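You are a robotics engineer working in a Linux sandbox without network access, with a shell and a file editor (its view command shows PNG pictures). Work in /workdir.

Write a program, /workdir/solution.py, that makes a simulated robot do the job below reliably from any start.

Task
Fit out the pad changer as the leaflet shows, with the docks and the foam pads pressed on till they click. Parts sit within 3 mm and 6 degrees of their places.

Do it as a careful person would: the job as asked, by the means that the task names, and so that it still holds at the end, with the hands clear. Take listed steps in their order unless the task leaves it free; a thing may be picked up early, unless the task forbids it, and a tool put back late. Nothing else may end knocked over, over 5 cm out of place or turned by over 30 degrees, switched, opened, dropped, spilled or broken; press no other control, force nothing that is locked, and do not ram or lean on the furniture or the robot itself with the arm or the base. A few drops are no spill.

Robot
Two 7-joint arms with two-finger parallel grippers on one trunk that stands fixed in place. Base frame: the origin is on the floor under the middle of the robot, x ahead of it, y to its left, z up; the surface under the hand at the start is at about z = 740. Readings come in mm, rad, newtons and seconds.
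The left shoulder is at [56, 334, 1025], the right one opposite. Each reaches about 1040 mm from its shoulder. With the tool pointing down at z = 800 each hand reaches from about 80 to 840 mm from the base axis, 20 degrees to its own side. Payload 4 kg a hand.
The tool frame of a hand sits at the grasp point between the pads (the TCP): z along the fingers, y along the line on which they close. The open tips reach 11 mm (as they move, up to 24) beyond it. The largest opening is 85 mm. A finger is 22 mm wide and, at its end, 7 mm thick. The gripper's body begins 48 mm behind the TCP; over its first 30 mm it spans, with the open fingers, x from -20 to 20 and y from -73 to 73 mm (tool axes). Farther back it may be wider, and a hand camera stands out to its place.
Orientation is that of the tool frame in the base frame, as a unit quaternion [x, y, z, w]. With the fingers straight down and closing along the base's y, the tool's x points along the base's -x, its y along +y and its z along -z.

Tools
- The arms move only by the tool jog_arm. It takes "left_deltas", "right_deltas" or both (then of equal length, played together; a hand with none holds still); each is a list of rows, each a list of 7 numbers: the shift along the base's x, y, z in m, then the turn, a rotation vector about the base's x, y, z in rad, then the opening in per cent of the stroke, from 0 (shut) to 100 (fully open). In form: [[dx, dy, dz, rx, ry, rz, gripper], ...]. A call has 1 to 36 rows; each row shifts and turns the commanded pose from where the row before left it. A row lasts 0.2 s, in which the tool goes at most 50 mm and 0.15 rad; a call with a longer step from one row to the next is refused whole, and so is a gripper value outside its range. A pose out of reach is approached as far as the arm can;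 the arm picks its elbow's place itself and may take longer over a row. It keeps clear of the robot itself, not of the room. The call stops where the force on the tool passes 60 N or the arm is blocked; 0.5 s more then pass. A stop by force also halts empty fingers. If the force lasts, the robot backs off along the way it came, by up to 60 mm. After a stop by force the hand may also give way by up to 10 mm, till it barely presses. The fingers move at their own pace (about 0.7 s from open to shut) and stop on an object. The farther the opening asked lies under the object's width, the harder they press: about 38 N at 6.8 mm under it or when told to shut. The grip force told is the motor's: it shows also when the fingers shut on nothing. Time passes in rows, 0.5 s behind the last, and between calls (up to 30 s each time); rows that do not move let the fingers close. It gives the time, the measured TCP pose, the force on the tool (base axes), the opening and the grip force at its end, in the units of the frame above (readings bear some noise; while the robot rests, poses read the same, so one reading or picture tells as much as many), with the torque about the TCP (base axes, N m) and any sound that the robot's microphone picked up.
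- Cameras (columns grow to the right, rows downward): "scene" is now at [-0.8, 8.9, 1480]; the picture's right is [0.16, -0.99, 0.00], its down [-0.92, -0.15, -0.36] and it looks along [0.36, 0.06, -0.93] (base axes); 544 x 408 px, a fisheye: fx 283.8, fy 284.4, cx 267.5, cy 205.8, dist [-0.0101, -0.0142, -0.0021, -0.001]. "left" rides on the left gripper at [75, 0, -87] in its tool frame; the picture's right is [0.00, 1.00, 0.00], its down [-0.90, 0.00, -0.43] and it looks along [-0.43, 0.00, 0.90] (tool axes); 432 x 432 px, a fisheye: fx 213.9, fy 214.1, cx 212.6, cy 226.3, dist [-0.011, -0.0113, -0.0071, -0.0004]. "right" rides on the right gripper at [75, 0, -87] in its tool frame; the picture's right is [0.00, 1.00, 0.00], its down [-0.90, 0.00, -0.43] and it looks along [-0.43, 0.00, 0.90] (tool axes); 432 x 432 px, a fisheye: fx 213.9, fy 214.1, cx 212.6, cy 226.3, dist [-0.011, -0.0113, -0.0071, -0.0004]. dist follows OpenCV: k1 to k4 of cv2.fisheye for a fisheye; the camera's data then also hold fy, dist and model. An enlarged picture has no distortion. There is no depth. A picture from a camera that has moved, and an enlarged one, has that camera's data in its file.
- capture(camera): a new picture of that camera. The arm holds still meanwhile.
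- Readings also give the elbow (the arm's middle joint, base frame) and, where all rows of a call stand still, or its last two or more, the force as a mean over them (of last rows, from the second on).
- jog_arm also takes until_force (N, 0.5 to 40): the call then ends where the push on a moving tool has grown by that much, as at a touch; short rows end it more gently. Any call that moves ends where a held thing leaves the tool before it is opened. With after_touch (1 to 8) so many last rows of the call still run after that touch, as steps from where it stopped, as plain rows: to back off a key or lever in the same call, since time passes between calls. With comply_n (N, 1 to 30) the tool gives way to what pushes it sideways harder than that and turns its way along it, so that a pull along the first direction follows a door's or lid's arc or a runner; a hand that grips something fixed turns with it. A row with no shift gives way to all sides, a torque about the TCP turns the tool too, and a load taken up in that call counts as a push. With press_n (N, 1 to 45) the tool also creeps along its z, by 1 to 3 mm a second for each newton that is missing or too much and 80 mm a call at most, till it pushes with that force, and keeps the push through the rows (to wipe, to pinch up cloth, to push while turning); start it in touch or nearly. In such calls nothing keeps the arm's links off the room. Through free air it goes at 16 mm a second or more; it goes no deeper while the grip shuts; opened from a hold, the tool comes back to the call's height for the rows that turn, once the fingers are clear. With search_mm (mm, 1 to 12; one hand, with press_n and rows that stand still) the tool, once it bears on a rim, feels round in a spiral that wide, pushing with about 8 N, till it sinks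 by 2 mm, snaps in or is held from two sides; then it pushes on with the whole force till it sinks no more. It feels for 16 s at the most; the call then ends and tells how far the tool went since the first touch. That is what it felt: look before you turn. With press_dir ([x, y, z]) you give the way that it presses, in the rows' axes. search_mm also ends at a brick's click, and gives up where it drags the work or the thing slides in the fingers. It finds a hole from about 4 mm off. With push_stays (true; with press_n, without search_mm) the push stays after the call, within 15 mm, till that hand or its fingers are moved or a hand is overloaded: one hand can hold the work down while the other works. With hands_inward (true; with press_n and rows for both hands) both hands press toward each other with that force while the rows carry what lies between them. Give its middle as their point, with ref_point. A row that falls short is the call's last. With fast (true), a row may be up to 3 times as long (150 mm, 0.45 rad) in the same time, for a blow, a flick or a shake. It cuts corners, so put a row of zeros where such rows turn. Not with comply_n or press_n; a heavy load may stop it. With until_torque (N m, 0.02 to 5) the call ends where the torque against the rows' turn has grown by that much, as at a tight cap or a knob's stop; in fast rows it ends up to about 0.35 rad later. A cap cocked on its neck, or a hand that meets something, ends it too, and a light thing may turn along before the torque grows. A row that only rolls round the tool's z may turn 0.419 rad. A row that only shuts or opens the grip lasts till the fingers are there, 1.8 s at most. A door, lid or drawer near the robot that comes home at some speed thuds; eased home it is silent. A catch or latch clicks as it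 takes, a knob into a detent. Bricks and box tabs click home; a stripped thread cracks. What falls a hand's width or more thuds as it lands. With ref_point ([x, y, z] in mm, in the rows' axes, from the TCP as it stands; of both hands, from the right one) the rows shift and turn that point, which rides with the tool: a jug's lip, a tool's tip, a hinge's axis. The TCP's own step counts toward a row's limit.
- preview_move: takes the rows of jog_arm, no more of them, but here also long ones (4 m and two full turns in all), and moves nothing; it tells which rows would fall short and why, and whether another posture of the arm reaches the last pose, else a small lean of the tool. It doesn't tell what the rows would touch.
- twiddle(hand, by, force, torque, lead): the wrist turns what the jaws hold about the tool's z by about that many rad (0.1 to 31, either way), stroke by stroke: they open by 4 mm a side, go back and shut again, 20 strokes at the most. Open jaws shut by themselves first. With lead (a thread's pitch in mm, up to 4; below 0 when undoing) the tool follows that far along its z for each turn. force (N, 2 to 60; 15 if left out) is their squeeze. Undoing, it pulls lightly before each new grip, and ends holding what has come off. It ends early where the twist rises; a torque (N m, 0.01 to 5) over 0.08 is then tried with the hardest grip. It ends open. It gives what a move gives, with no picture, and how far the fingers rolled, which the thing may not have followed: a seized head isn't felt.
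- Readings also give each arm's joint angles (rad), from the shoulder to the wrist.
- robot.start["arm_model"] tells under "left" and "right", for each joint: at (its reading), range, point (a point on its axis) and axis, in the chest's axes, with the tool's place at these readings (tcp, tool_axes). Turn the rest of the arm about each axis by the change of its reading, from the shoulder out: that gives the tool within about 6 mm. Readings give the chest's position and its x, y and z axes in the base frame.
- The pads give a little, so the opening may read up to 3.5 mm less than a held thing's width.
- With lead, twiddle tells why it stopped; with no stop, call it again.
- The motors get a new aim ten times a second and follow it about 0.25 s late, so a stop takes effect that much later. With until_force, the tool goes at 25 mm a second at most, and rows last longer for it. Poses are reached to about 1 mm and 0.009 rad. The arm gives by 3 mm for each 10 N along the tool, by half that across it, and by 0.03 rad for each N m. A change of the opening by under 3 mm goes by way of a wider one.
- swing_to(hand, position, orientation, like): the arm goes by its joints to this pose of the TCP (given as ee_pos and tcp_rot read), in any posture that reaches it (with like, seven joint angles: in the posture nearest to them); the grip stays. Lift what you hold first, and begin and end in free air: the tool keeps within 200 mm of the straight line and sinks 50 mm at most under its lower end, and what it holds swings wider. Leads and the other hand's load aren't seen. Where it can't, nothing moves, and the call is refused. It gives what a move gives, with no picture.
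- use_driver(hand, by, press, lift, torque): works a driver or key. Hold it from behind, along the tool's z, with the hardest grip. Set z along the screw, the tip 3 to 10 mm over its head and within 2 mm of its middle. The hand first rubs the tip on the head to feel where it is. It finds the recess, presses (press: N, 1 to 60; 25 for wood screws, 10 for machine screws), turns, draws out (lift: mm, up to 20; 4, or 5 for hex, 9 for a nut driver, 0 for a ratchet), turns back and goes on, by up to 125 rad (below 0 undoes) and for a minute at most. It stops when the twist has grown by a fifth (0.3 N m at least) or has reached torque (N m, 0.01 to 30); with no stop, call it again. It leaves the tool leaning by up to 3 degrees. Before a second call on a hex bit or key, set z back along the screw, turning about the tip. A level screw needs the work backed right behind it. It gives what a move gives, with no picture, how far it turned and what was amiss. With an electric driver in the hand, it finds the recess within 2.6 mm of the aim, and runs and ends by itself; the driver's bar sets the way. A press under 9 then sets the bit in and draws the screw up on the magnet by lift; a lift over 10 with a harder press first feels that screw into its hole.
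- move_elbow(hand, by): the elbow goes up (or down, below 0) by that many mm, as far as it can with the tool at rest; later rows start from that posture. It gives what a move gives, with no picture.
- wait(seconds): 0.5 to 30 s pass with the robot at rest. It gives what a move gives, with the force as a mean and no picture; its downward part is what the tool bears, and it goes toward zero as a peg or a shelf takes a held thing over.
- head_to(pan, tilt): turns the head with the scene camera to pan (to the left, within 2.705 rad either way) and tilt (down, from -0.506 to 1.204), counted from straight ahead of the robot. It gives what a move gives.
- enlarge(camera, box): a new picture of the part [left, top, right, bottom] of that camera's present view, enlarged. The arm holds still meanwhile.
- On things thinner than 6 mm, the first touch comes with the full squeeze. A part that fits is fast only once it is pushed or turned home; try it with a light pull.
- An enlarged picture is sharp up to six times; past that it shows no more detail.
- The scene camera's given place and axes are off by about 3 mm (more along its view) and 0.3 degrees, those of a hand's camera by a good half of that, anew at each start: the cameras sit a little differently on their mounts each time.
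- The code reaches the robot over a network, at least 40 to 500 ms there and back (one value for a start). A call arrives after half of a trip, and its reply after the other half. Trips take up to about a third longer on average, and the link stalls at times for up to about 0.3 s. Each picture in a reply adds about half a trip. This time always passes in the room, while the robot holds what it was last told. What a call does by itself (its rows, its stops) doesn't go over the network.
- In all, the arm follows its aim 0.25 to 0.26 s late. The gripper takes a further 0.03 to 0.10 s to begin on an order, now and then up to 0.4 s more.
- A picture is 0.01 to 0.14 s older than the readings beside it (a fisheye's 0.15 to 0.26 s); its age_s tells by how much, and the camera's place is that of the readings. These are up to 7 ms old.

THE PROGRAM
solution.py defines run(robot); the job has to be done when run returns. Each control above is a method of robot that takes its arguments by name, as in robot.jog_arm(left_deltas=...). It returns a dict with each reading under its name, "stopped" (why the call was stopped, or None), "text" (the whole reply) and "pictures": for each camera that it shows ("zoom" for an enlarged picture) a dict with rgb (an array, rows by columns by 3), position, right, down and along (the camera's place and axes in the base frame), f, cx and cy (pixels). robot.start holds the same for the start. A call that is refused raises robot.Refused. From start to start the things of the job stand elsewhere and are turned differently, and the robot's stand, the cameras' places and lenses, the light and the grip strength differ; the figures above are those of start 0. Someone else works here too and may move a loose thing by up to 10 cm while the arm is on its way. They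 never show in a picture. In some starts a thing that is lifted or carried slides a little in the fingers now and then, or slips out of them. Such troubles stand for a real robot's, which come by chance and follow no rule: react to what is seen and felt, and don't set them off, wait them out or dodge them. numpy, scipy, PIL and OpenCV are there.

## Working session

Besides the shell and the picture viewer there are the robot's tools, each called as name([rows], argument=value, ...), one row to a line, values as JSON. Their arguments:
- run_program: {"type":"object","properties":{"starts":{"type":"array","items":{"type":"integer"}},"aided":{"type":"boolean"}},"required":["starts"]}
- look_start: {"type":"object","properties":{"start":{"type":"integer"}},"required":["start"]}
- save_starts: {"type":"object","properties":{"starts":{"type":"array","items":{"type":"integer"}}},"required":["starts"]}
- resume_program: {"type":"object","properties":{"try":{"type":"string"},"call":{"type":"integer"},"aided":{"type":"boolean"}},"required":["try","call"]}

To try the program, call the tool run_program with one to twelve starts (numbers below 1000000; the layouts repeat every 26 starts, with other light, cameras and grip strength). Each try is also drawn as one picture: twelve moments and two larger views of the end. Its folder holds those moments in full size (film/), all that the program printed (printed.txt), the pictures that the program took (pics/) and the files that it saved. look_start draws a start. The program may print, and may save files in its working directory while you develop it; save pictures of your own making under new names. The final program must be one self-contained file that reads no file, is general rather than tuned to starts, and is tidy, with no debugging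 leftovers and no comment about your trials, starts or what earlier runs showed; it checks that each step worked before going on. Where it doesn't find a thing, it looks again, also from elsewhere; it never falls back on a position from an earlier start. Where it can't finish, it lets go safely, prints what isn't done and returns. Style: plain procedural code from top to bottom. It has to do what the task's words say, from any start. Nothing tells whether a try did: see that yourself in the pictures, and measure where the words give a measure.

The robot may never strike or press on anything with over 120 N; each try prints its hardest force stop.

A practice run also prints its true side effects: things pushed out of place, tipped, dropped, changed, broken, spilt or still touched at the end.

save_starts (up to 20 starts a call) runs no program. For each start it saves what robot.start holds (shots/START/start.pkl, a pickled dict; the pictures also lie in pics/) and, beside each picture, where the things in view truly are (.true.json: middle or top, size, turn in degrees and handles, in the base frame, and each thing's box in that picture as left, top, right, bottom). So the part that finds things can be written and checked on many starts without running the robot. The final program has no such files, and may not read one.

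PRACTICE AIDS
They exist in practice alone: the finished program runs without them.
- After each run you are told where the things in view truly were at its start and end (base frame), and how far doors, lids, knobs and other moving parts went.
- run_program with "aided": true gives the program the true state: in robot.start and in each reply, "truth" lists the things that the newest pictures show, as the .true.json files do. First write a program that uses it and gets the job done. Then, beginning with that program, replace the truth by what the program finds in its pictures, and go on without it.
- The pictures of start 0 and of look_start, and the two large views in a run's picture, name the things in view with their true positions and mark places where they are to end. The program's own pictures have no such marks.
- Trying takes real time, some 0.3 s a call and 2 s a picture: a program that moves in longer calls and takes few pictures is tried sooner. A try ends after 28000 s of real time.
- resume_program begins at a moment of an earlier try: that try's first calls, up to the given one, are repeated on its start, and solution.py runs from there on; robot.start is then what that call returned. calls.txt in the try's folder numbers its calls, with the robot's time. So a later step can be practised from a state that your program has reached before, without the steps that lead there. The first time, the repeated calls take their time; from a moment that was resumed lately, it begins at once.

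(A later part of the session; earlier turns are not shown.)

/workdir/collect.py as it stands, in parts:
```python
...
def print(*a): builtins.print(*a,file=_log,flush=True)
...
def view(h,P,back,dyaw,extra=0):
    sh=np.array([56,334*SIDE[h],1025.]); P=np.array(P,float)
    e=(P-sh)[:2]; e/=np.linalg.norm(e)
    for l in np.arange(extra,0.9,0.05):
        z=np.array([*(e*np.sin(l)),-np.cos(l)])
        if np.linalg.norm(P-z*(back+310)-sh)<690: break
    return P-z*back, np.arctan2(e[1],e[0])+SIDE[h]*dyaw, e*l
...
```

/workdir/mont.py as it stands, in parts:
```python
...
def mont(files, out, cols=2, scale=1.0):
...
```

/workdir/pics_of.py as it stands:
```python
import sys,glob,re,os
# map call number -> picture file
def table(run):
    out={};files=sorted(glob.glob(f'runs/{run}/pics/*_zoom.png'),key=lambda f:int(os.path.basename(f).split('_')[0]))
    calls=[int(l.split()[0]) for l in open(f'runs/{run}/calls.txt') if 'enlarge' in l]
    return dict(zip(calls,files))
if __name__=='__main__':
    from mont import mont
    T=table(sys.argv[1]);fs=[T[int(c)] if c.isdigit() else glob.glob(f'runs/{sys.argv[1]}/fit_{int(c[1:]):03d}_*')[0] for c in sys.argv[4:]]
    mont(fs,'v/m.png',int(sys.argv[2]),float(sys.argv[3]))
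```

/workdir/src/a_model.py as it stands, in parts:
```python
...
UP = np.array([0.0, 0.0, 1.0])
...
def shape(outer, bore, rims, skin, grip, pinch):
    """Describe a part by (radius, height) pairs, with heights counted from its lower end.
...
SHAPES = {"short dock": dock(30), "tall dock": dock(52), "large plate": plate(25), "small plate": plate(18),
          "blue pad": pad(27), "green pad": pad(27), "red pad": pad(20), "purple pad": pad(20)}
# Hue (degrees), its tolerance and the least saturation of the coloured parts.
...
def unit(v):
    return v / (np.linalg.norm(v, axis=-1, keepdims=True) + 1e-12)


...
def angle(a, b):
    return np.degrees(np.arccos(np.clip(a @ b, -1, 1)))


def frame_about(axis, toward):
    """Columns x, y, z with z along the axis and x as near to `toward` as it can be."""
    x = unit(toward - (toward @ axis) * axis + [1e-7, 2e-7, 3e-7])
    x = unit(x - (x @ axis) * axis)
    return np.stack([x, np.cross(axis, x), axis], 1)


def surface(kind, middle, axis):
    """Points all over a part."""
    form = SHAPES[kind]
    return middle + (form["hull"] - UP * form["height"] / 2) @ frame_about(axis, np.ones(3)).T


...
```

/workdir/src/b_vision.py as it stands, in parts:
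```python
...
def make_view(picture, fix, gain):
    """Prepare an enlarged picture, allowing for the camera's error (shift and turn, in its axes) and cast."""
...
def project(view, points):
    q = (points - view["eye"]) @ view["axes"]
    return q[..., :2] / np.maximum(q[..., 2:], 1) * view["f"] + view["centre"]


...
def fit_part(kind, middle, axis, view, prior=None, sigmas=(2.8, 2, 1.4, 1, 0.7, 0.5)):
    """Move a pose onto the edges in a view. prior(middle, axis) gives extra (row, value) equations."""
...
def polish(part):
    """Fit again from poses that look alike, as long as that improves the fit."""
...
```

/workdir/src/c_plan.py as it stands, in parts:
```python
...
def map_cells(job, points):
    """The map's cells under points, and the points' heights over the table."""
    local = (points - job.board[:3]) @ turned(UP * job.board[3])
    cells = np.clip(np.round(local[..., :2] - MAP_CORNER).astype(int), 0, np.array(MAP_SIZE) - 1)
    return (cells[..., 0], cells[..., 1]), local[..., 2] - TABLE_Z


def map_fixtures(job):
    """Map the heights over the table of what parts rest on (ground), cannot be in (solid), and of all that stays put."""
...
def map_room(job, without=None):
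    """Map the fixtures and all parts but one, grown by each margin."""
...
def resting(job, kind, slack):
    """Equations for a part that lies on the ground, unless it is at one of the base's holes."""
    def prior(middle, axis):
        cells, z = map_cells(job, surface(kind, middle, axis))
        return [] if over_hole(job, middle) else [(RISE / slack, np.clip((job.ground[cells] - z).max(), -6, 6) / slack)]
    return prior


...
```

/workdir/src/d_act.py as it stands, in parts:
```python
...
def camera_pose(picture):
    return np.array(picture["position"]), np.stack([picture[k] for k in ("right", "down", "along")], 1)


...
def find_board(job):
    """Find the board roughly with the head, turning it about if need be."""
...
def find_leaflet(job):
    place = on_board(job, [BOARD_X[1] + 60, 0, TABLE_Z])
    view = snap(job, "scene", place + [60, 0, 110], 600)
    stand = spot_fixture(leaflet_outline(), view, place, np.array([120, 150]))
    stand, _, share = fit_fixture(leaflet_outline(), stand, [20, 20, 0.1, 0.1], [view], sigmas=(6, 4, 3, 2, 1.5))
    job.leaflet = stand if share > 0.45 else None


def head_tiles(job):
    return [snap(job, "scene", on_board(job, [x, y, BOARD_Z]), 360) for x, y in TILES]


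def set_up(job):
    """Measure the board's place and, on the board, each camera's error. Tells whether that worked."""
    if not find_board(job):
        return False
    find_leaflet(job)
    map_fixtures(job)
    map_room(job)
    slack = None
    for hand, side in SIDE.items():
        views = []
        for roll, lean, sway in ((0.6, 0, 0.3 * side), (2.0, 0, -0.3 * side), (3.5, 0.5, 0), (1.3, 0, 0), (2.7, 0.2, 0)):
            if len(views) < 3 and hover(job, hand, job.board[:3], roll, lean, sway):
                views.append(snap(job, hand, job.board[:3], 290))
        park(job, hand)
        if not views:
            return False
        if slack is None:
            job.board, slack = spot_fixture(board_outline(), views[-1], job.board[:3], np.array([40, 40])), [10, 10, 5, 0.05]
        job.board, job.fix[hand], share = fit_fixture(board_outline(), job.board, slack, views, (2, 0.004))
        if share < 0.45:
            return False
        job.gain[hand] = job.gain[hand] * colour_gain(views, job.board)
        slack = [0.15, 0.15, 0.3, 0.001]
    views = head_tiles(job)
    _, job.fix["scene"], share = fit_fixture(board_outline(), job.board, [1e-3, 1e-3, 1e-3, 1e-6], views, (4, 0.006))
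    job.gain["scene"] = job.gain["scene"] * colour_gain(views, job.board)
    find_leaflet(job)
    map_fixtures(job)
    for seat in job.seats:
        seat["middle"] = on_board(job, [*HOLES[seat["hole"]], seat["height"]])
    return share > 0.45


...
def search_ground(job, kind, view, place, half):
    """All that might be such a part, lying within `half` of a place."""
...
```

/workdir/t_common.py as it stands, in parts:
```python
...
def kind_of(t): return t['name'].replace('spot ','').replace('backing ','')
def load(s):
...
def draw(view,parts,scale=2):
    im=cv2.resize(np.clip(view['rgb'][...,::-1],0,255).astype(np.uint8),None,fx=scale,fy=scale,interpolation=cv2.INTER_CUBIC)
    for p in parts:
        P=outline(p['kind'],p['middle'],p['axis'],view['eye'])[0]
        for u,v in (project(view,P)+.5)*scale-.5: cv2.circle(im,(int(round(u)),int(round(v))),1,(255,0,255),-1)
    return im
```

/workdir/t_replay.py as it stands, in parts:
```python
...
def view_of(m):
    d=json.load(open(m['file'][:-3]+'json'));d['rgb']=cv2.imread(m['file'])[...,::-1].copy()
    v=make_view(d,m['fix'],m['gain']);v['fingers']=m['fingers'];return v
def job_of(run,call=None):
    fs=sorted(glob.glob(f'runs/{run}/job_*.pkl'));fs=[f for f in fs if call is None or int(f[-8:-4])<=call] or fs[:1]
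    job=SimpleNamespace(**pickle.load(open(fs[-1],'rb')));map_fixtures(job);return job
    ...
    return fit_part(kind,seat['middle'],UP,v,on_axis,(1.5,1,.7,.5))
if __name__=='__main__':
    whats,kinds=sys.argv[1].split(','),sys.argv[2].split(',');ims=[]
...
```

run_program(starts=[26,31,33,37,38,57,59,63], aided=true)

```text
start 26: the program ran to its end; ended at 53 s after 39 calls; force stops 0; side effects: none; picture: runs/014_start26/film.png
truly, at the start (base frame, mm): large backing plate middle [759.0, 402.0, 771.0], turned -41.0 degrees; small backing plate middle [786.0, 244.0, 754.0], turned -141.0 degrees; large backing plate middle [695.0, 145.0, 771.0], turned -153.0 degrees; small backing plate middle [698.0, 227.0, 771.0], turned -4.0 degrees; short dock middle [482.0, 168.0, 755.0], turned 6.0 degrees; blue spot pad middle [792.0, -334.0, 755.0], turned 65.0 degrees; tall dock middle [802.0, 309.0, 766.0], turned 135.0 degrees; purple spot pad middle [779.0, -194.0, 756.0], turned 98.0 degrees; short dock middle [510.0, 383.0, 765.0], turned 16.0 degrees; green spot pad middle [638.0, -306.0, 760.0], turned -71.0 degrees; tall dock middle [573.0, 331.0, 776.0], turned -3.0 degrees; red spot pad middle [629.0, -234.0, 760.0], turned -3.0 degrees; pad changer base middle [590.0, 55.0, 759.0], turned -90.0 degrees; pad changer kit board middle [635.0, 55.0, 756.0], turned -90.0 degrees
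truly, at the end (base frame, mm): large backing plate middle [759.0, 402.0, 771.0], turned -41.0 degrees; small backing plate middle [786.0, 244.0, 754.0], turned -141.0 degrees; large backing plate middle [695.0, 145.0, 771.0], turned -153.0 degrees; small backing plate middle [698.0, 227.0, 771.0], turned -4.0 degrees; short dock middle [482.0, 168.0, 755.0], turned 6.0 degrees; blue spot pad middle [792.0, -334.0, 755.0], turned 65.0 degrees; tall dock middle [802.0, 309.0, 766.0], turned 135.0 degrees; purple spot pad middle [779.0, -194.0, 756.0], turned 98.0 degrees; short dock middle [510.0, 383.0, 765.0], turned 16.0 degrees; green spot pad middle [638.0, -306.0, 760.0], turned -71.0 degrees; tall dock middle [573.0, 331.0, 776.0], turned -3.0 degrees; red spot pad middle [629.0, -234.0, 760.0], turned -3.0 degrees
ok True [589.6  54.7 769.2   0. ]
The pad changer is fitted out.

start 31: the program ran to its end; ended at 61 s after 39 calls; force stops 0; side effects: none; picture: runs/014_start31/film.png
truly, at the start (base frame, mm): large backing plate middle [491.0, -2.0, 761.0], turned -38.0 degrees; small backing plate middle [639.0, -318.0, 771.0], turned 118.0 degrees; large backing plate middle [742.0, 211.0, 771.0], turned 32.0 degrees; small backing plate middle [483.0, -128.0, 754.0], turned -79.0 degrees; short dock middle [519.0, 144.0, 765.0], turned -118.0 degrees; blue spot pad middle [770.0, -198.0, 759.0], turned 95.0 degrees; tall dock middle [635.0, 307.0, 776.0], turned 103.0 degrees; purple spot pad middle [568.0, -391.0, 758.0], turned -160.0 degrees; short dock middle [543.0, 425.0, 755.0], turned -17.0 degrees; green spot pad middle [743.0, -338.0, 760.0], turned -15.0 degrees; tall dock middle [798.0, 314.0, 766.0], turned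 5.0 degrees; red spot pad middle [495.0, -330.0, 757.0], turned 92.0 degrees; pad changer base middle [590.0, 5.0, 759.0], turned -90.0 degrees; pad changer kit board middle [635.0, 5.0, 756.0], turned -90.0 degrees
truly, at the end (base frame, mm): large backing plate middle [491.0, -2.0, 761.0], turned -38.0 degrees; small backing plate middle [639.0, -318.0, 771.0], turned 118.0 degrees; large backing plate middle [742.0, 211.0, 771.0], turned 32.0 degrees; small backing plate middle [483.0, -128.0, 754.0], turned -79.0 degrees; short dock middle [519.0, 144.0, 765.0], turned -118.0 degrees; blue spot pad middle [770.0, -198.0, 759.0], turned 95.0 degrees; tall dock middle [635.0, 307.0, 776.0], turned 103.0 degrees; purple spot pad middle [568.0, -391.0, 758.0], turned -160.0 degrees; short dock middle [543.0, 425.0, 755.0], turned -17.0 degrees; green spot pad middle [743.0, -338.0, 760.0], turned -15.0 degrees; tall dock middle [798.0, 314.0, 766.0], turned 5.0 degrees; red spot pad middle [495.0, -330.0, 757.0], turned 92.0 degrees
ok True [589.9   5.1 767.1   0. ]
The pad changer is fitted out.

start 33: the program ran to its end; ended at 56 s after 39 calls; force stops 0; side effects: none; picture: runs/014_start33/film.png
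truly, at the start (base frame, mm): large backing plate middle [728.0, 207.0, 771.0], turned 68.0 degrees; small backing plate middle [706.0, -96.0, 771.0], turned 179.0 degrees; large backing plate middle [491.0, 88.0, 761.0], turned 23.0 degrees; small backing plate middle [703.0, 375.0, 771.0], turned 120.0 degrees; short dock middle [520.0, 518.0, 755.0], turned 163.0 degrees; blue spot pad middle [777.0, -155.0, 757.0], turned 142.0 degrees; tall dock middle [613.0, 389.0, 776.0], turned 69.0 degrees; purple spot pad middle [551.0, -158.0, 760.0], turned -167.0 degrees; short dock middle [626.0, 292.0, 765.0], turned -179.0 degrees; green spot pad middle [707.0, -312.0, 755.0], turned -22.0 degrees; tall dock middle [513.0, 227.0, 776.0], turned -18.0 degrees; red spot pad middle [587.0, -305.0, 750.0], turned 140.0 degrees; pad changer base middle [590.0, 105.0, 759.0], turned -90.0 degrees; pad changer kit board middle [635.0, 105.0, 756.0], turned -90.0 degrees
truly, at the end (base frame, mm): large backing plate middle [728.0, 207.0, 771.0], turned 68.0 degrees; small backing plate middle [706.0, -96.0, 771.0], turned 179.0 degrees; large backing plate middle [491.0, 88.0, 761.0], turned 23.0 degrees; small backing plate middle [703.0, 375.0, 771.0], turned 120.0 degrees; short dock middle [520.0, 518.0, 755.0], turned 163.0 degrees; blue spot pad middle [777.0, -155.0, 757.0], turned 142.0 degrees; tall dock middle [613.0, 389.0, 776.0], turned 69.0 degrees; purple spot pad middle [551.0, -158.0, 760.0], turned -167.0 degrees; short dock middle [626.0, 292.0, 765.0], turned -179.0 degrees; green spot pad middle [707.0, -312.0, 755.0], turned -22.0 degrees; tall dock middle [513.0, 227.0, 776.0], turned -18.0 degrees; red spot pad middle [587.0, -305.0, 750.0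], turned 140.0 degrees
ok True [590.  104.9 767.4   0. ]
The pad changer is fitted out.

start 37: the program ran to its end; ended at 62 s after 39 calls; force stops 0; side effects: none; picture: runs/014_start37/film.png
truly, at the start (base frame, mm): large backing plate middle [488.0, 206.0, 761.0], turned -37.0 degrees; small backing plate middle [573.0, -246.0, 771.0], turned -14.0 degrees; large backing plate middle [481.0, 80.0, 761.0], turned -137.0 degrees; small backing plate middle [732.0, 25.0, 771.0], turned -23.0 degrees; short dock middle [747.0, 183.0, 765.0], turned -127.0 degrees; blue spot pad middle [759.0, -276.0, 760.0], turned 101.0 degrees; tall dock middle [674.0, 355.0, 776.0], turned 103.0 degrees; purple spot pad middle [614.0, -310.0, 760.0], turned -24.0 degrees; short dock middle [595.0, 264.0, 765.0], turned 66.0 degrees; green spot pad middle [595.0, -400.0, 756.0], turned 72.0 degrees; tall dock middle [673.0, 418.0, 766.0], turned -6.0 degrees; red spot pad middle [724.0, -356.0, 760.0], turned -147.0 degrees; pad changer base middle [590.0, 5.0, 759.0], turned -90.0 degrees; pad changer kit board middle [635.0, 5.0, 756.0], turned -90.0 degrees
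truly, at the end (base frame, mm): large backing plate middle [488.0, 206.0, 761.0], turned -37.0 degrees; small backing plate middle [573.0, -246.0, 771.0], turned -14.0 degrees; large backing plate middle [481.0, 80.0, 761.0], turned -137.0 degrees; small backing plate middle [732.0, 25.0, 771.0], turned -23.0 degrees; short dock middle [747.0, 183.0, 765.0], turned -127.0 degrees; blue spot pad middle [759.0, -276.0, 760.0], turned 101.0 degrees; tall dock middle [674.0, 355.0, 776.0], turned 103.0 degrees; purple spot pad middle [614.0, -310.0, 760.0], turned -24.0 degrees; short dock middle [595.0, 264.0, 765.0], turned 66.0 degrees; green spot pad middle [595.0, -400.0, 756.0], turned 72.0 degrees; tall dock middle [673.0, 418.0, 766.0], turned -6.0 degrees; red spot pad middle [724.0, -356.0, 760.0], turned -147.0 degrees
ok True [590.3   5.3 767.8   0. ]
The pad changer is fitted out.

start 38: the program ran to its end; ended at 65 s after 39 calls; force stops 0; side effects: none; picture: runs/014_start38/film.png
truly, at the start (base frame, mm): large backing plate middle [691.0, -153.0, 771.0], turned 56.0 degrees; small backing plate middle [773.0, 97.0, 761.0], turned -100.0 degrees; large backing plate middle [593.0, 383.0, 771.0], turned 80.0 degrees; small backing plate middle [761.0, -37.0, 771.0], turned 167.0 degrees; short dock middle [699.0, 212.0, 765.0], turned -134.0 degrees; blue spot pad middle [783.0, -196.0, 756.0], turned -78.0 degrees; tall dock middle [759.0, 252.0, 776.0], turned 155.0 degrees; purple spot pad middle [657.0, -299.0, 756.0], turned 123.0 degrees; short dock middle [572.0, 508.0, 755.0], turned 28.0 degrees; green spot pad middle [512.0, -210.0, 760.0], turned -78.0 degrees; tall dock middle [494.0, 303.0, 766.0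], turned -176.0 degrees; red spot pad middle [516.0, -124.0, 760.0], turned -149.0 degrees; pad changer base middle [590.0, 105.0, 759.0], turned -90.0 degrees; pad changer kit board middle [635.0, 105.0, 756.0], turned -90.0 degrees; pad changer leaflet middle [908.0, 96.0, 873.0], turned -90.0 degrees
truly, at the end (base frame, mm): large backing plate middle [691.0, -153.0, 771.0], turned 56.0 degrees; small backing plate middle [773.0, 97.0, 761.0], turned -100.0 degrees; large backing plate middle [593.0, 383.0, 771.0], turned 80.0 degrees; small backing plate middle [761.0, -37.0, 771.0], turned 167.0 degrees; short dock middle [699.0, 212.0, 765.0], turned -134.0 degrees; blue spot pad middle [783.0, -196.0, 756.0], turned -78.0 degrees; tall dock middle [759.0, 252.0, 776.0], turned 155.0 degrees; purple spot pad middle [657.0, -299.0, 756.0], turned 123.0 degrees; short dock middle [572.0, 508.0, 755.0], turned 28.0 degrees; green spot pad middle [512.0, -210.0, 760.0], turned -78.0 degrees; tall dock middle [494.0, 303.0, 766.0], turned -176.0 degrees; red spot pad middle [516.0, -124.0, 760.0], turned -149.0 degrees
ok True [590.5 105.2 767.   -0. ]
The pad changer is fitted out.

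start 57: the program ran to its end; ended at 53 s after 39 calls; force stops 0; side effects: none; picture: runs/014_start57/film.png
truly, at the start (base frame, mm): large backing plate middle [491.0, -2.0, 761.0], turned -39.0 degrees; small backing plate middle [639.0, -318.0, 771.0], turned 118.0 degrees; large backing plate middle [742.0, 211.0, 771.0], turned 32.0 degrees; small backing plate middle [483.0, -128.0, 754.0], turned -79.0 degrees; short dock middle [519.0, 144.0, 765.0], turned -118.0 degrees; blue spot pad middle [770.0, -198.0, 759.0], turned 95.0 degrees; tall dock middle [635.0, 307.0, 776.0], turned 103.0 degrees; purple spot pad middle [568.0, -391.0, 758.0], turned -160.0 degrees; short dock middle [543.0, 425.0, 755.0], turned -17.0 degrees; green spot pad middle [743.0, -338.0, 760.0], turned -15.0 degrees; tall dock middle [798.0, 314.0, 766.0], turned 5.0 degrees; red spot pad middle [495.0, -330.0, 757.0], turned 92.0 degrees; pad changer base middle [590.0, 5.0, 759.0], turned -90.0 degrees; pad changer kit board middle [635.0, 5.0, 756.0], turned -90.0 degrees
truly, at the end (base frame, mm): large backing plate middle [491.0, -2.0, 761.0], turned -39.0 degrees; small backing plate middle [639.0, -318.0, 771.0], turned 118.0 degrees; large backing plate middle [742.0, 211.0, 771.0], turned 32.0 degrees; small backing plate middle [483.0, -128.0, 754.0], turned -79.0 degrees; short dock middle [519.0, 144.0, 765.0], turned -118.0 degrees; blue spot pad middle [770.0, -198.0, 759.0], turned 95.0 degrees; tall dock middle [635.0, 307.0, 776.0], turned 103.0 degrees; purple spot pad middle [568.0, -391.0, 758.0], turned -160.0 degrees; short dock middle [543.0, 425.0, 755.0], turned -17.0 degrees; green spot pad middle [743.0, -338.0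, 760.0], turned -15.0 degrees; tall dock middle [798.0, 314.0, 766.0], turned 5.0 degrees; red spot pad middle [495.0, -330.0, 757.0], turned 92.0 degrees
ok True [589.8   5.2 768.   -0. ]
The pad changer is fitted out.

start 59: the program ran to its end; ended at 63 s after 39 calls; force stops 0; side effects: none; picture: runs/014_start59/film.png
truly, at the start (base frame, mm): large backing plate middle [728.0, 207.0, 771.0], turned 68.0 degrees; small backing plate middle [706.0, -96.0, 771.0], turned 179.0 degrees; large backing plate middle [491.0, 88.0, 761.0], turned 23.0 degrees; small backing plate middle [703.0, 375.0, 771.0], turned 120.0 degrees; short dock middle [520.0, 518.0, 755.0], turned 163.0 degrees; blue spot pad middle [777.0, -155.0, 757.0], turned 142.0 degrees; tall dock middle [613.0, 389.0, 776.0], turned 69.0 degrees; purple spot pad middle [551.0, -158.0, 760.0], turned -167.0 degrees; short dock middle [626.0, 292.0, 765.0], turned -179.0 degrees; green spot pad middle [707.0, -312.0, 755.0], turned -22.0 degrees; tall dock middle [513.0, 227.0, 776.0], turned -18.0 degrees; red spot pad middle [587.0, -305.0, 750.0], turned 140.0 degrees; pad changer base middle [590.0, 105.0, 759.0], turned -90.0 degrees; pad changer kit board middle [635.0, 105.0, 756.0], turned -90.0 degrees
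truly, at the end (base frame, mm): large backing plate middle [728.0, 207.0, 771.0], turned 68.0 degrees; small backing plate middle [706.0, -96.0, 771.0], turned 179.0 degrees; large backing plate middle [491.0, 88.0, 761.0], turned 23.0 degrees; small backing plate middle [703.0, 375.0, 771.0], turned 120.0 degrees; short dock middle [520.0, 518.0, 755.0], turned 163.0 degrees; blue spot pad middle [777.0, -155.0, 757.0], turned 142.0 degrees; tall dock middle [613.0, 389.0, 776.0], turned 69.0 degrees; purple spot pad middle [551.0, -158.0, 760.0], turned -167.0 degrees; short dock middle [626.0, 292.0, 765.0], turned -179.0 degrees; green spot pad middle [707.0, -312.0, 755.0], turned -22.0 degrees; tall dock middle [513.0, 227.0, 776.0], turned -18.0 degrees; red spot pad middle [587.0, -305.0, 750.0], turned 140.0 degrees
ok False [590.2 105.  767.2   0. ]
The pad changer is fitted out.

start 63: the program ran to its end; ended at 55 s after 39 calls; force stops 0; side effects: none; picture: runs/014_start63/film.png
truly, at the start (base frame, mm): large backing plate middle [488.0, 206.0, 761.0], turned -37.0 degrees; small backing plate middle [573.0, -246.0, 771.0], turned -14.0 degrees; large backing plate middle [480.0, 80.0, 761.0], turned -136.0 degrees; small backing plate middle [732.0, 25.0, 771.0], turned -23.0 degrees; short dock middle [747.0, 183.0, 765.0], turned -127.0 degrees; blue spot pad middle [759.0, -276.0, 760.0], turned 101.0 degrees; tall dock middle [674.0, 355.0, 776.0], turned 103.0 degrees; purple spot pad middle [614.0, -310.0, 760.0], turned -24.0 degrees; short dock middle [595.0, 264.0, 765.0], turned 66.0 degrees; green spot pad middle [595.0, -400.0, 756.0], turned 72.0 degrees; tall dock middle [673.0, 418.0, 766.0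], turned -6.0 degrees; red spot pad middle [724.0, -356.0, 760.0], turned -147.0 degrees; pad changer base middle [590.0, 5.0, 759.0], turned -90.0 degrees; pad changer kit board middle [635.0, 5.0, 756.0], turned -90.0 degrees
truly, at the end (base frame, mm): large backing plate middle [488.0, 206.0, 761.0], turned -37.0 degrees; small backing plate middle [573.0, -246.0, 771.0], turned -14.0 degrees; large backing plate middle [480.0, 80.0, 761.0], turned -136.0 degrees; small backing plate middle [732.0, 25.0, 771.0], turned -23.0 degrees; short dock middle [747.0, 183.0, 765.0], turned -127.0 degrees; blue spot pad middle [759.0, -276.0, 760.0], turned 101.0 degrees; tall dock middle [674.0, 355.0, 776.0], turned 103.0 degrees; purple spot pad middle [614.0, -310.0, 760.0], turned -24.0 degrees; short dock middle [595.0, 264.0, 765.0], turned 66.0 degrees; green spot pad middle [595.0, -400.0, 756.0], turned 72.0 degrees; tall dock middle [673.0, 418.0, 766.0], turned -6.0 degrees; red spot pad middle [724.0, -356.0, 760.0], turned -147.0 degrees
ok True [590.    4.8 767.7   0. ]
The pad changer is fitted out.
```

```bash
cd /workdir; for r in runs/014_*; do echo $r $(grep -o "share [0-9.]*" $r/log.txt | cut -c7-); done; grep "fit_fix\|set_up" runs/014_start59/log.txt | cut -c1-250; python3 pics_of.py 014_start59 4 0.7 23 24 25 26 27 28 29 30
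```

```text
runs/014_start26 0.68 0.80 0.88 0.87 0.90 0.81
runs/014_start31 0.65 0.79 0.88 0.85 0.89 0.83
runs/014_start33 0.66 0.68 0.84 0.81 0.72 0.69
runs/014_start37 0.67 0.69 0.85 0.85 0.89 0.71
runs/014_start38 0.64 0.66 0.78 0.84 0.88 0.80
runs/014_start57 0.70 0.82 0.84 0.84 0.90 0.83
runs/014_start59 0.67 0.68 0.84 0.81 0.33 0.67
runs/014_start63 0.67 0.70 0.86 0.82 0.89 0.71
   7   11.8 fit_fixture < (0.0s) [596.94 112.16 767.77  -0.  ] fix [ 0. -0. -0.] [ 0. -0.  0.] share 0.67
   8   11.8 fit_fixture < (0.0s) [819.16 139.84 739.77  -0.08] fix [-0.  0.  0.] [ 0. -0.  0.] share 0.68
  15   34.0 fit_fixture < (0.3s) [590.25 104.77 767.27   0.  ] fix [-0.14  0.82  2.44] [ 2.78 -2.13 -2.16] share 0.84
  22   53.8 fit_fixture < (0.3s) [590.19 105.   767.24   0.  ] fix [-1.02  0.77  1.11] [-2.97 -3.03  1.22] share 0.81
  30   53.8 fit_fixture < (0.6s) [590.19 105.   767.24   0.  ] fix [ 11.31 -21.11   1.1 ] [-24.57  -5.64  -1.73] share 0.33
  31   53.8 fit_fixture < (0.0s) [810.09 134.22 739.23  -0.08] fix [ 11.31 -21.11   1.1 ] [-24.57  -5.64  -1.73] share 0.67
  31   53.8 set_up < (7.7s) (np.False_, {'scene': array([0.7 , 0.71, 0.69]), 'right': array([0.86, 0.9 , 0.9 ]), 'left': array([0.9 , 0.89, 0.86])}, array([810.09, 134.22, 739.23,  -0.08]))
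```

View /workdir/v/m.png

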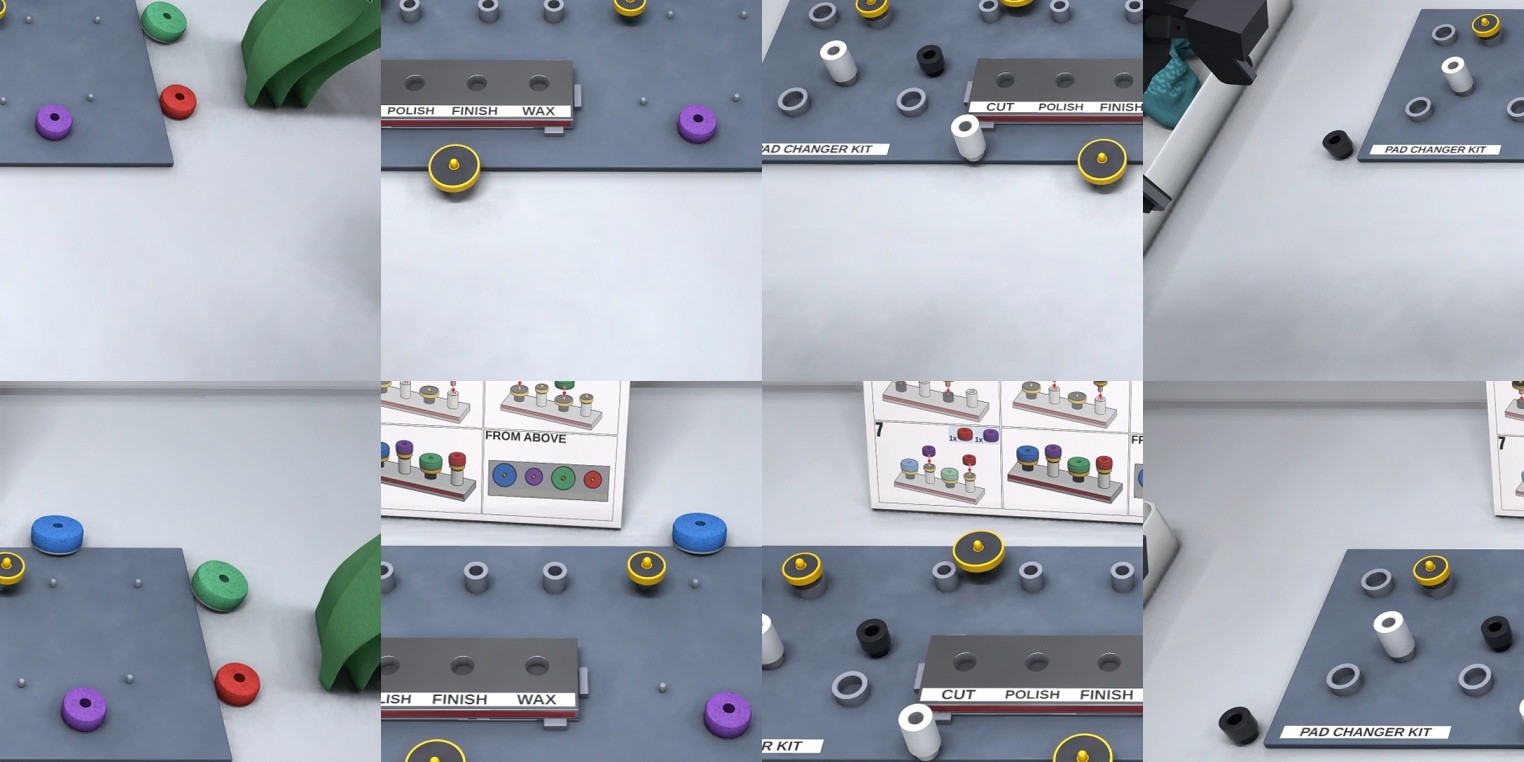

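```bash
cd /workdir; for r in runs/014_* runs/013_* runs/012_*; do echo $r; grep "fit_fix" $r/log.txt | sed -n '1p;4p;5p' | cut -c36-150; done
```

```text
runs/014_start26
89.25  59.86 768.03   0.  ] fix [-0.  0.  0.] [ 0.  0. -0.] share 0.68
89.62  54.65 769.15   0.  ] fix [-1.95  1.76 -6.68] [1.85 1.42 1.82] share 0.87
89.62  54.65 769.15   0.  ] fix [ 3.41 -1.69  2.89] [ 0.47  0.4  -1.38] share 0.90
runs/014_start31
87.65   9.79 767.89   0.  ] fix [ 0. -0. -0.] [ 0.  0. -0.] share 0.65
89.9    5.06 767.07   0.  ] fix [1.65 0.98 2.03] [-0.32 -1.96  0.46] share 0.85
89.9    5.06 767.07   0.  ] fix [-2.02 -3.04  0.33] [-1.46  5.61 -5.04] share 0.89
runs/014_start33
91.79 113.82 767.93   0.01] fix [-0. -0. -0.] [ 0.  0. -0.] share 0.66
90.05 104.85 767.35   0.  ] fix [ 1.26 -0.66 -2.15] [ 0.9   1.31 -0.96] share 0.81
90.05 104.85 767.35   0.  ] fix [3.71 3.32 2.19] [2.22 3.94 4.62] share 0.72
runs/014_start37
89.67   7.58 767.89  -0.01] fix [ 0. -0. -0.] [ 0. -0.  0.] share 0.67
90.33   5.28 767.77   0.  ] fix [1.   0.47 0.85] [-2.25  2.4  -5.81] share 0.85
90.33   5.28 767.77   0.  ] fix [ 1.23 -0.79  1.02] [ 0.02 -0.38 -4.55] share 0.89
runs/014_start38
84.97 107.25 767.73  -0.01] fix [-0. -0. -0.] [ 0. -0.  0.] share 0.64
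90.46 105.18 766.95  -0.  ] fix [2.09 0.68 2.52] [-1.22  0.34 -0.32] share 0.84
90.46 105.18 766.95  -0.  ] fix [ 0.25 -3.68  0.32] [ 0.47  1.32 -0.54] share 0.88
runs/014_start57
88.73   7.55 767.91   0.  ] fix [ 0. -0. -0.] [ 0.  0. -0.] share 0.70
89.81   5.16 767.99  -0.  ] fix [-0.77  2.55 -1.65] [-1.18 -1.62  0.36] share 0.84
89.81   5.16 767.99  -0.  ] fix [-1.62 -3.85  1.23] [-1.87  3.06  1.18] share 0.90
runs/014_start59
96.94 112.16 767.77  -0.  ] fix [ 0. -0. -0.] [ 0. -0.  0.] share 0.67
90.19 105.   767.24   0.  ] fix [-1.02  0.77  1.11] [-2.97 -3.03  1.22] share 0.81
90.19 105.   767.24   0.  ] fix [ 11.31 -21.11   1.1 ] [-24.57  -5.64  -1.73] share 0.33
runs/014_start63
96.68   5.2  767.77   0.  ] fix [-0. -0. -0.] [ 0.  0. -0.] share 0.67
89.95   4.8  767.73   0.  ] fix [-0.48 -0.19 -4.12] [ 1.02 -0.34 -0.53] share 0.82
89.95   4.8  767.73   0.  ] fix [-3.26 -0.61 -5.08] [-4.56  2.75  0.32] share 0.89
runs/013_start1
88.88 -45.27 767.82  -0.  ] fix [-0. -0. -0.] [ 0.  0. -0.] share 0.67
90.39 -45.02 767.7   -0.  ] fix [1.   0.5  2.92] [-0.22  1.7   0.35] share 0.88
90.39 -45.02 767.7   -0.  ] fix [-3.28 -0.86  0.74] [ 1.2   1.99 -1.42] share 0.90
runs/013_start2
87.02   8.11 767.73   0.  ] fix [-0. -0. -0.] [ 0. -0.  0.] share 0.61
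90.28   4.88 766.91   0.  ] fix [-1.13 -2.02 -2.24] [ 3.15  0.62 -1.87] share 0.86
90.28   4.88 766.91   0.  ] fix [ 1.89 -1.8  -3.27] [0.19 0.83 3.01] share 0.85
runs/013_start8
94.31  52.76 767.86  -0.01] fix [-0. -0. -0.] [ 0. -0.  0.] share 0.66
90.05  54.98 766.91  -0.  ] fix [0.42 1.18 1.57] [-2.66 -0.71 -0.07] share 0.86
90.05  54.98 766.91  -0.  ] fix [-1.76 -2.09 -1.77] [-5.12 -1.85 -4.55] share 0.87
runs/013_start9
84.52 -92.75 767.73  -0.  ] fix [ 0. -0. -0.] [ 0.  0. -0.] share 0.65
89.24 -94.41 768.04   0.  ] fix [ 0.18  0.84 -1.85] [-1.48  1.43 -4.09] share 0.84
89.24 -94.41 768.04   0.  ] fix [-5.53 -1.55  1.35] [3.01 6.41 1.65] share 0.90
runs/012_start10
93.71 104.52 767.94  -0.01] fix [-0. -0. -0.] [ 0.  0. -0.] share 0.66
89.8  105.09 768.04   0.  ] fix [-0.1  -0.87 -2.1 ] [-2.88  1.85 -5.65] share 0.84
89.8  105.09 768.04   0.  ] fix [-0.4   0.67 -1.24] [-0.15 -2.47 -8.74] share 0.89
runs/012_start3
91.83 -97.53 767.75  -0.01] fix [-0. -0. -0.] [ 0.  0. -0.] share 0.61
89.58 -94.73 767.08   0.  ] fix [-0.1   0.83  1.95] [-2.21  0.18 -0.1 ] share 0.84
89.58 -94.73 767.08   0.  ] fix [-2.17  0.6  -5.36] [-1.57 -2.2  -3.98] share 0.88
runs/012_start4
46.13 -42.15 767.81  -0.01] fix [-0. -0. -0.] [ 0.  0. -0.] share 0.61
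40.12 -44.6  767.61   0.  ] fix [-0.35  0.67 -1.5 ] [-3.59 -1.54 -0.69] share 0.85
40.12 -44.6  767.61   0.  ] fix [-0.21  2.   -6.03] [-2.83  1.07 -6.86] share 0.86
runs/012_start6
88.71 -95.42 767.93   0.  ] fix [ 0. -0. -0.] [ 0. -0.  0.] share 0.64
89.41 -95.08 769.    -0.  ] fix [-0.15  0.41  1.02] [0.8  0.23 2.03] share 0.86
89.41 -95.08 769.    -0.  ] fix [-1.12  1.71  3.63] [4.48 0.72 5.05] share 0.90
```

```bash
cd /workdir; python3 - <<'E'
import re
s=open('src/d_act.py').read()
s=s.replace('''    if not find_board(job):
        return False
    find_leaflet(job)
    map_fixtures(job)
    map_room(job)
    slack = None
''','''    job.fix = {camera: np.zeros(6) for camera in job.lens}
    if not find_board(job):
        return False
    find_leaflet(job)
    map_fixtures(job)
    map_room(job)
    rough, slack = job.board[:3], None
''')
s=s.replace('''    views = head_tiles(job)
    _, job.fix["scene"], share''','''    job.fix["scene"][:3] = (job.board[:3] - rough) @ camera_pose(job.lens["scene"])[1]
    views = head_tiles(job)
    _, job.fix["scene"], share''')
open('src/d_act.py','w').write(s)
E
cat > t_synth.py <<'E'
"""synthetic parts pasted on real tiles"""
from t_replay import *
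from scipy import ndimage
_F={}
def field(kind):
    if kind not in _F:
        f=SHAPES[kind];r=np.arange(0,40*5)/5;z=np.arange(-25,round(f['height']*5)+26)/5
        lev=np.clip(np.round(z*5).astype(int)+1,0,len(f['outside'])-1)
        solid=(r[:,None]<f['outside'][lev])&(r[:,None]>f['inside'][lev])
        sd=ndimage.gaussian_filter((ndimage.distance_transform_edt(~solid)-ndimage.distance_transform_edt(solid))/5,1)
        _F[kind]=sd,np.gradient(sd)
    return _F[kind]
COL={'short dock':(40,40,44),'tall dock':(205,205,205),'blue pad':(50,115,200),'green pad':(70,155,100),'red pad':(185,50,45),'purple pad':(120,60,165)}
def render(rgb,view,kind,middle,axis,rng):
    f=SHAPES[kind];sd,(gr,gz)=field(kind);R=np.hypot(f['radius'],f['height']/2)+3
    c=project(view,middle);D=np.linalg.norm(middle-view['eye']);h=int(R*view['f']/D*1.25)+4
    u0,v0=int(c[0])-h,int(c[1])-h
    if u0<0 or v0<0 or u0+2*h>=rgb.shape[1] or v0+2*h>=rgb.shape[0]: return None
    S=2;uu,vv=np.meshgrid(u0+(np.arange(2*h*S)+.5)/S-.5,v0+(np.arange(2*h*S)+.5)/S-.5)
    rays=unit(np.stack([(uu-view['centre'][0])/view['f'],(vv-view['centre'][1])/view['f'],1+0*uu],-1)@view['axes'].T)
    F=frame_about(axis,np.ones(3));foot=middle-axis*f['height']/2;o=(view['eye']-foot)@F;d=rays@F
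    t=np.full(uu.shape,D-R)
    for _ in range(50):
        p=o+t[...,None]*d;r=np.hypot(p[...,0],p[...,1]);idx=[r*5,p[...,2]*5+25]
        s=ndimage.map_coordinates(sd,idx,order=1,mode='nearest');t=np.minimum(t+s*.95,D+R+10)
    hit=(s<.1)&(t<D+R)
    nr,nz=(ndimage.map_coordinates(g,idx,order=1,mode='nearest') for g in(gr,gz))
    n=unit(np.stack([nr*p[...,0]/(r+1e-6),nr*p[...,1]/(r+1e-6),nz],-1))@F.T
    z=p[...,2]
    if 'plate' in kind:
        col=np.where((((z>33.7)&(z<34.5)&(r<f['radius']-2)&(r>5))|(z<19.8))[...,None],[60,60,64],[215,165,30])
    else:
        col=np.zeros(p.shape)+COL[kind]
        if 'pad' in kind: col[z<2]=(150,150,150)
        col=np.where(((r<(6.7 if 'dock' in kind else 5.2))&(z>.3)&(z<f['height']-.3))[...,None],col*.45,col)
    L=unit(np.array([rng.normal(-.2,.2),rng.normal(0,.3),1]))
    shade=.55+.45*np.clip(n@L,-.3,1)
    spec=np.clip((n*unit(L-rays)).sum(-1),0,1)**40*(70 if 'pad' not in kind else 0)
    im=col*shade[...,None]+spec[...,None]
    bg=cv2.resize(rgb[v0:v0+2*h,u0:u0+2*h].astype(np.float32),None,fx=S,fy=S)
    P=surface(kind,middle,axis);P[:,2]=P[:,2].min();sh=np.zeros(uu.shape,np.float32)
    cv2.fillConvexPoly(sh,cv2.convexHull(((project(view,P)-[u0,v0])*S).astype(np.int32)),1)
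    bg*=1-.5*cv2.GaussianBlur(sh,(0,0),2.5*S*view['f']/D)[...,None]
    out=cv2.resize(np.where(hit[...,None],im,bg).astype(np.float32),None,fx=1/S,fy=1/S,interpolation=cv2.INTER_AREA)
    out=cv2.GaussianBlur(out,(0,0),.6)+rng.normal(0,1,out.shape)
    rgb=rgb.copy();rgb[v0:v0+2*h,u0:u0+2*h]=out
    return rgb
def synth(m,job,kind,rng,tilts):
    v=view_of(m)
    for _ in range(200):
        t=np.radians(rng.choice(tilts));a=rng.uniform(0,6.3);axis=np.array([np.sin(t)*np.cos(a),np.sin(t)*np.sin(a),np.cos(t)])
        place=m['place']+[*rng.uniform(-115,115,2),0]
        if any(np.linalg.norm((place-t['centre'])[:2])<70 for t in m['truth'] if kind_of(t) in SHAPES): continue
        cells,z=map_cells(job,surface(kind,place,axis));place=place+UP*(job.ground[cells]-z).max()
        cells,z=map_cells(job,surface(kind,place,axis))
        if (job.fixtures[cells]>z+1).any() or (job.fixtures[cells]>30).any(): continue
        rgb=render(v['rgb'],v,kind,place,axis,rng)
        if rgb is None: continue
        d=json.load(open(m['file'][:-3]+'json'));d['rgb']=np.clip(rgb/m['gain'],0,255)
        return make_view(d,m['fix'],m['gain']),place,axis
if __name__=='__main__':
    rng=np.random.default_rng(int(sys.argv[3]));bad=[];N=int(sys.argv[2])
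    runs=['014_start26','014_start31','014_start37','014_start38','013_start8','013_start9']
    M=[(m,job) for r in runs for job in [job_of(r,0)] for m in views(r) if 32<=m['call']<=39]
    for kind in [k for k in SHAPES if any(w in k for w in sys.argv[1].split(','))]:
        res=[];t0=time.time()
        for i in range(N):
            m,job=M[rng.integers(len(M))]
            r=synth(m,job,kind,rng,{'dock':[90,90,90,90,90,78,0,180],'late':[0,63,63,63,155,155,110] if 'small' in kind else [0,52,52,52,160,160,110],' pad':[0,20,90,90,180,160]}[kind[-4:]])
            if r is None: continue
            v,place,axis=r
            ideal=fit_part(kind,place,axis,v,resting(job,kind,1.5),(1,.7,.5))['score']
            c=[p for p in search_ground(job,kind,v,m['place'],(130,135)) if np.linalg.norm(p['middle']-place)<25]
            p=max(c,key=lambda p:p['score'],default=None);p=polish(p) if p and p['score']>.15 else None
            res.append((ideal,p['score'] if p else 0,np.linalg.norm(p['middle']-place) if p else 99,angle(p['axis'],axis) if p else 99))
            if res[-1][1]<.4 or res[-1][3]>15:
                cc=(project(v,place)*3).astype(int);im=draw(v,[p] if p else [],3)[max(cc[1]-130,0):cc[1]+130,max(cc[0]-130,0):cc[0]+130].copy()
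                cv2.putText(im,'%.2f %.2f'%res[-1][:2],(3,15),0,.5,(0,0,255),1);bad.append(im)
        res=np.array(res)
        print('%-12s n%d ideal min %.2f p10 %.2f med %.2f | found %d right %d weak(<.4) %d  %.1fs each'%(kind,len(res),res[:,0].min(),np.percentile(res[:,0],10),np.median(res[:,0]),(res[:,1]>.3).sum(),((res[:,1]>.3)&(res[:,3]<15)).sum(),(res[:,1]<.4).sum(),(time.time()-t0)/len(res)),flush=True)
    if bad: mont(bad[:24],'v/m%s.png'%(sys.argv[4] if len(sys.argv)>4 else ''),6,1)
E
export OMP_NUM_THREADS=1; (python3 t_synth.py dock 40 1 &  python3 t_synth.py plate,red,blue 20 1 2; wait)
```

```text
large plate  n20 ideal min 0.46 p10 0.58 med 0.83 | found 18 right 18 weak(<.4) 2  2.7s each
short dock   n40 ideal min 0.10 p10 0.14 med 0.67 | found 31 right 28 weak(<.4) 12  2.5s each
small plate  n20 ideal min 0.17 p10 0.37 med 0.83 | found 18 right 18 weak(<.4) 4  2.4s each
blue pad     n20 ideal min 0.70 p10 0.73 med 0.77 | found 20 right 20 weak(<.4) 0  2.3s each
red pad      n20 ideal min 0.63 p10 0.75 med 0.81 | found 20 right 19 weak(<.4) 0  1.9s each
tall dock    n40 ideal min 0.45 p10 0.50 med 0.65 | found 33 right 32 weak(<.4) 7  4.0s each
```

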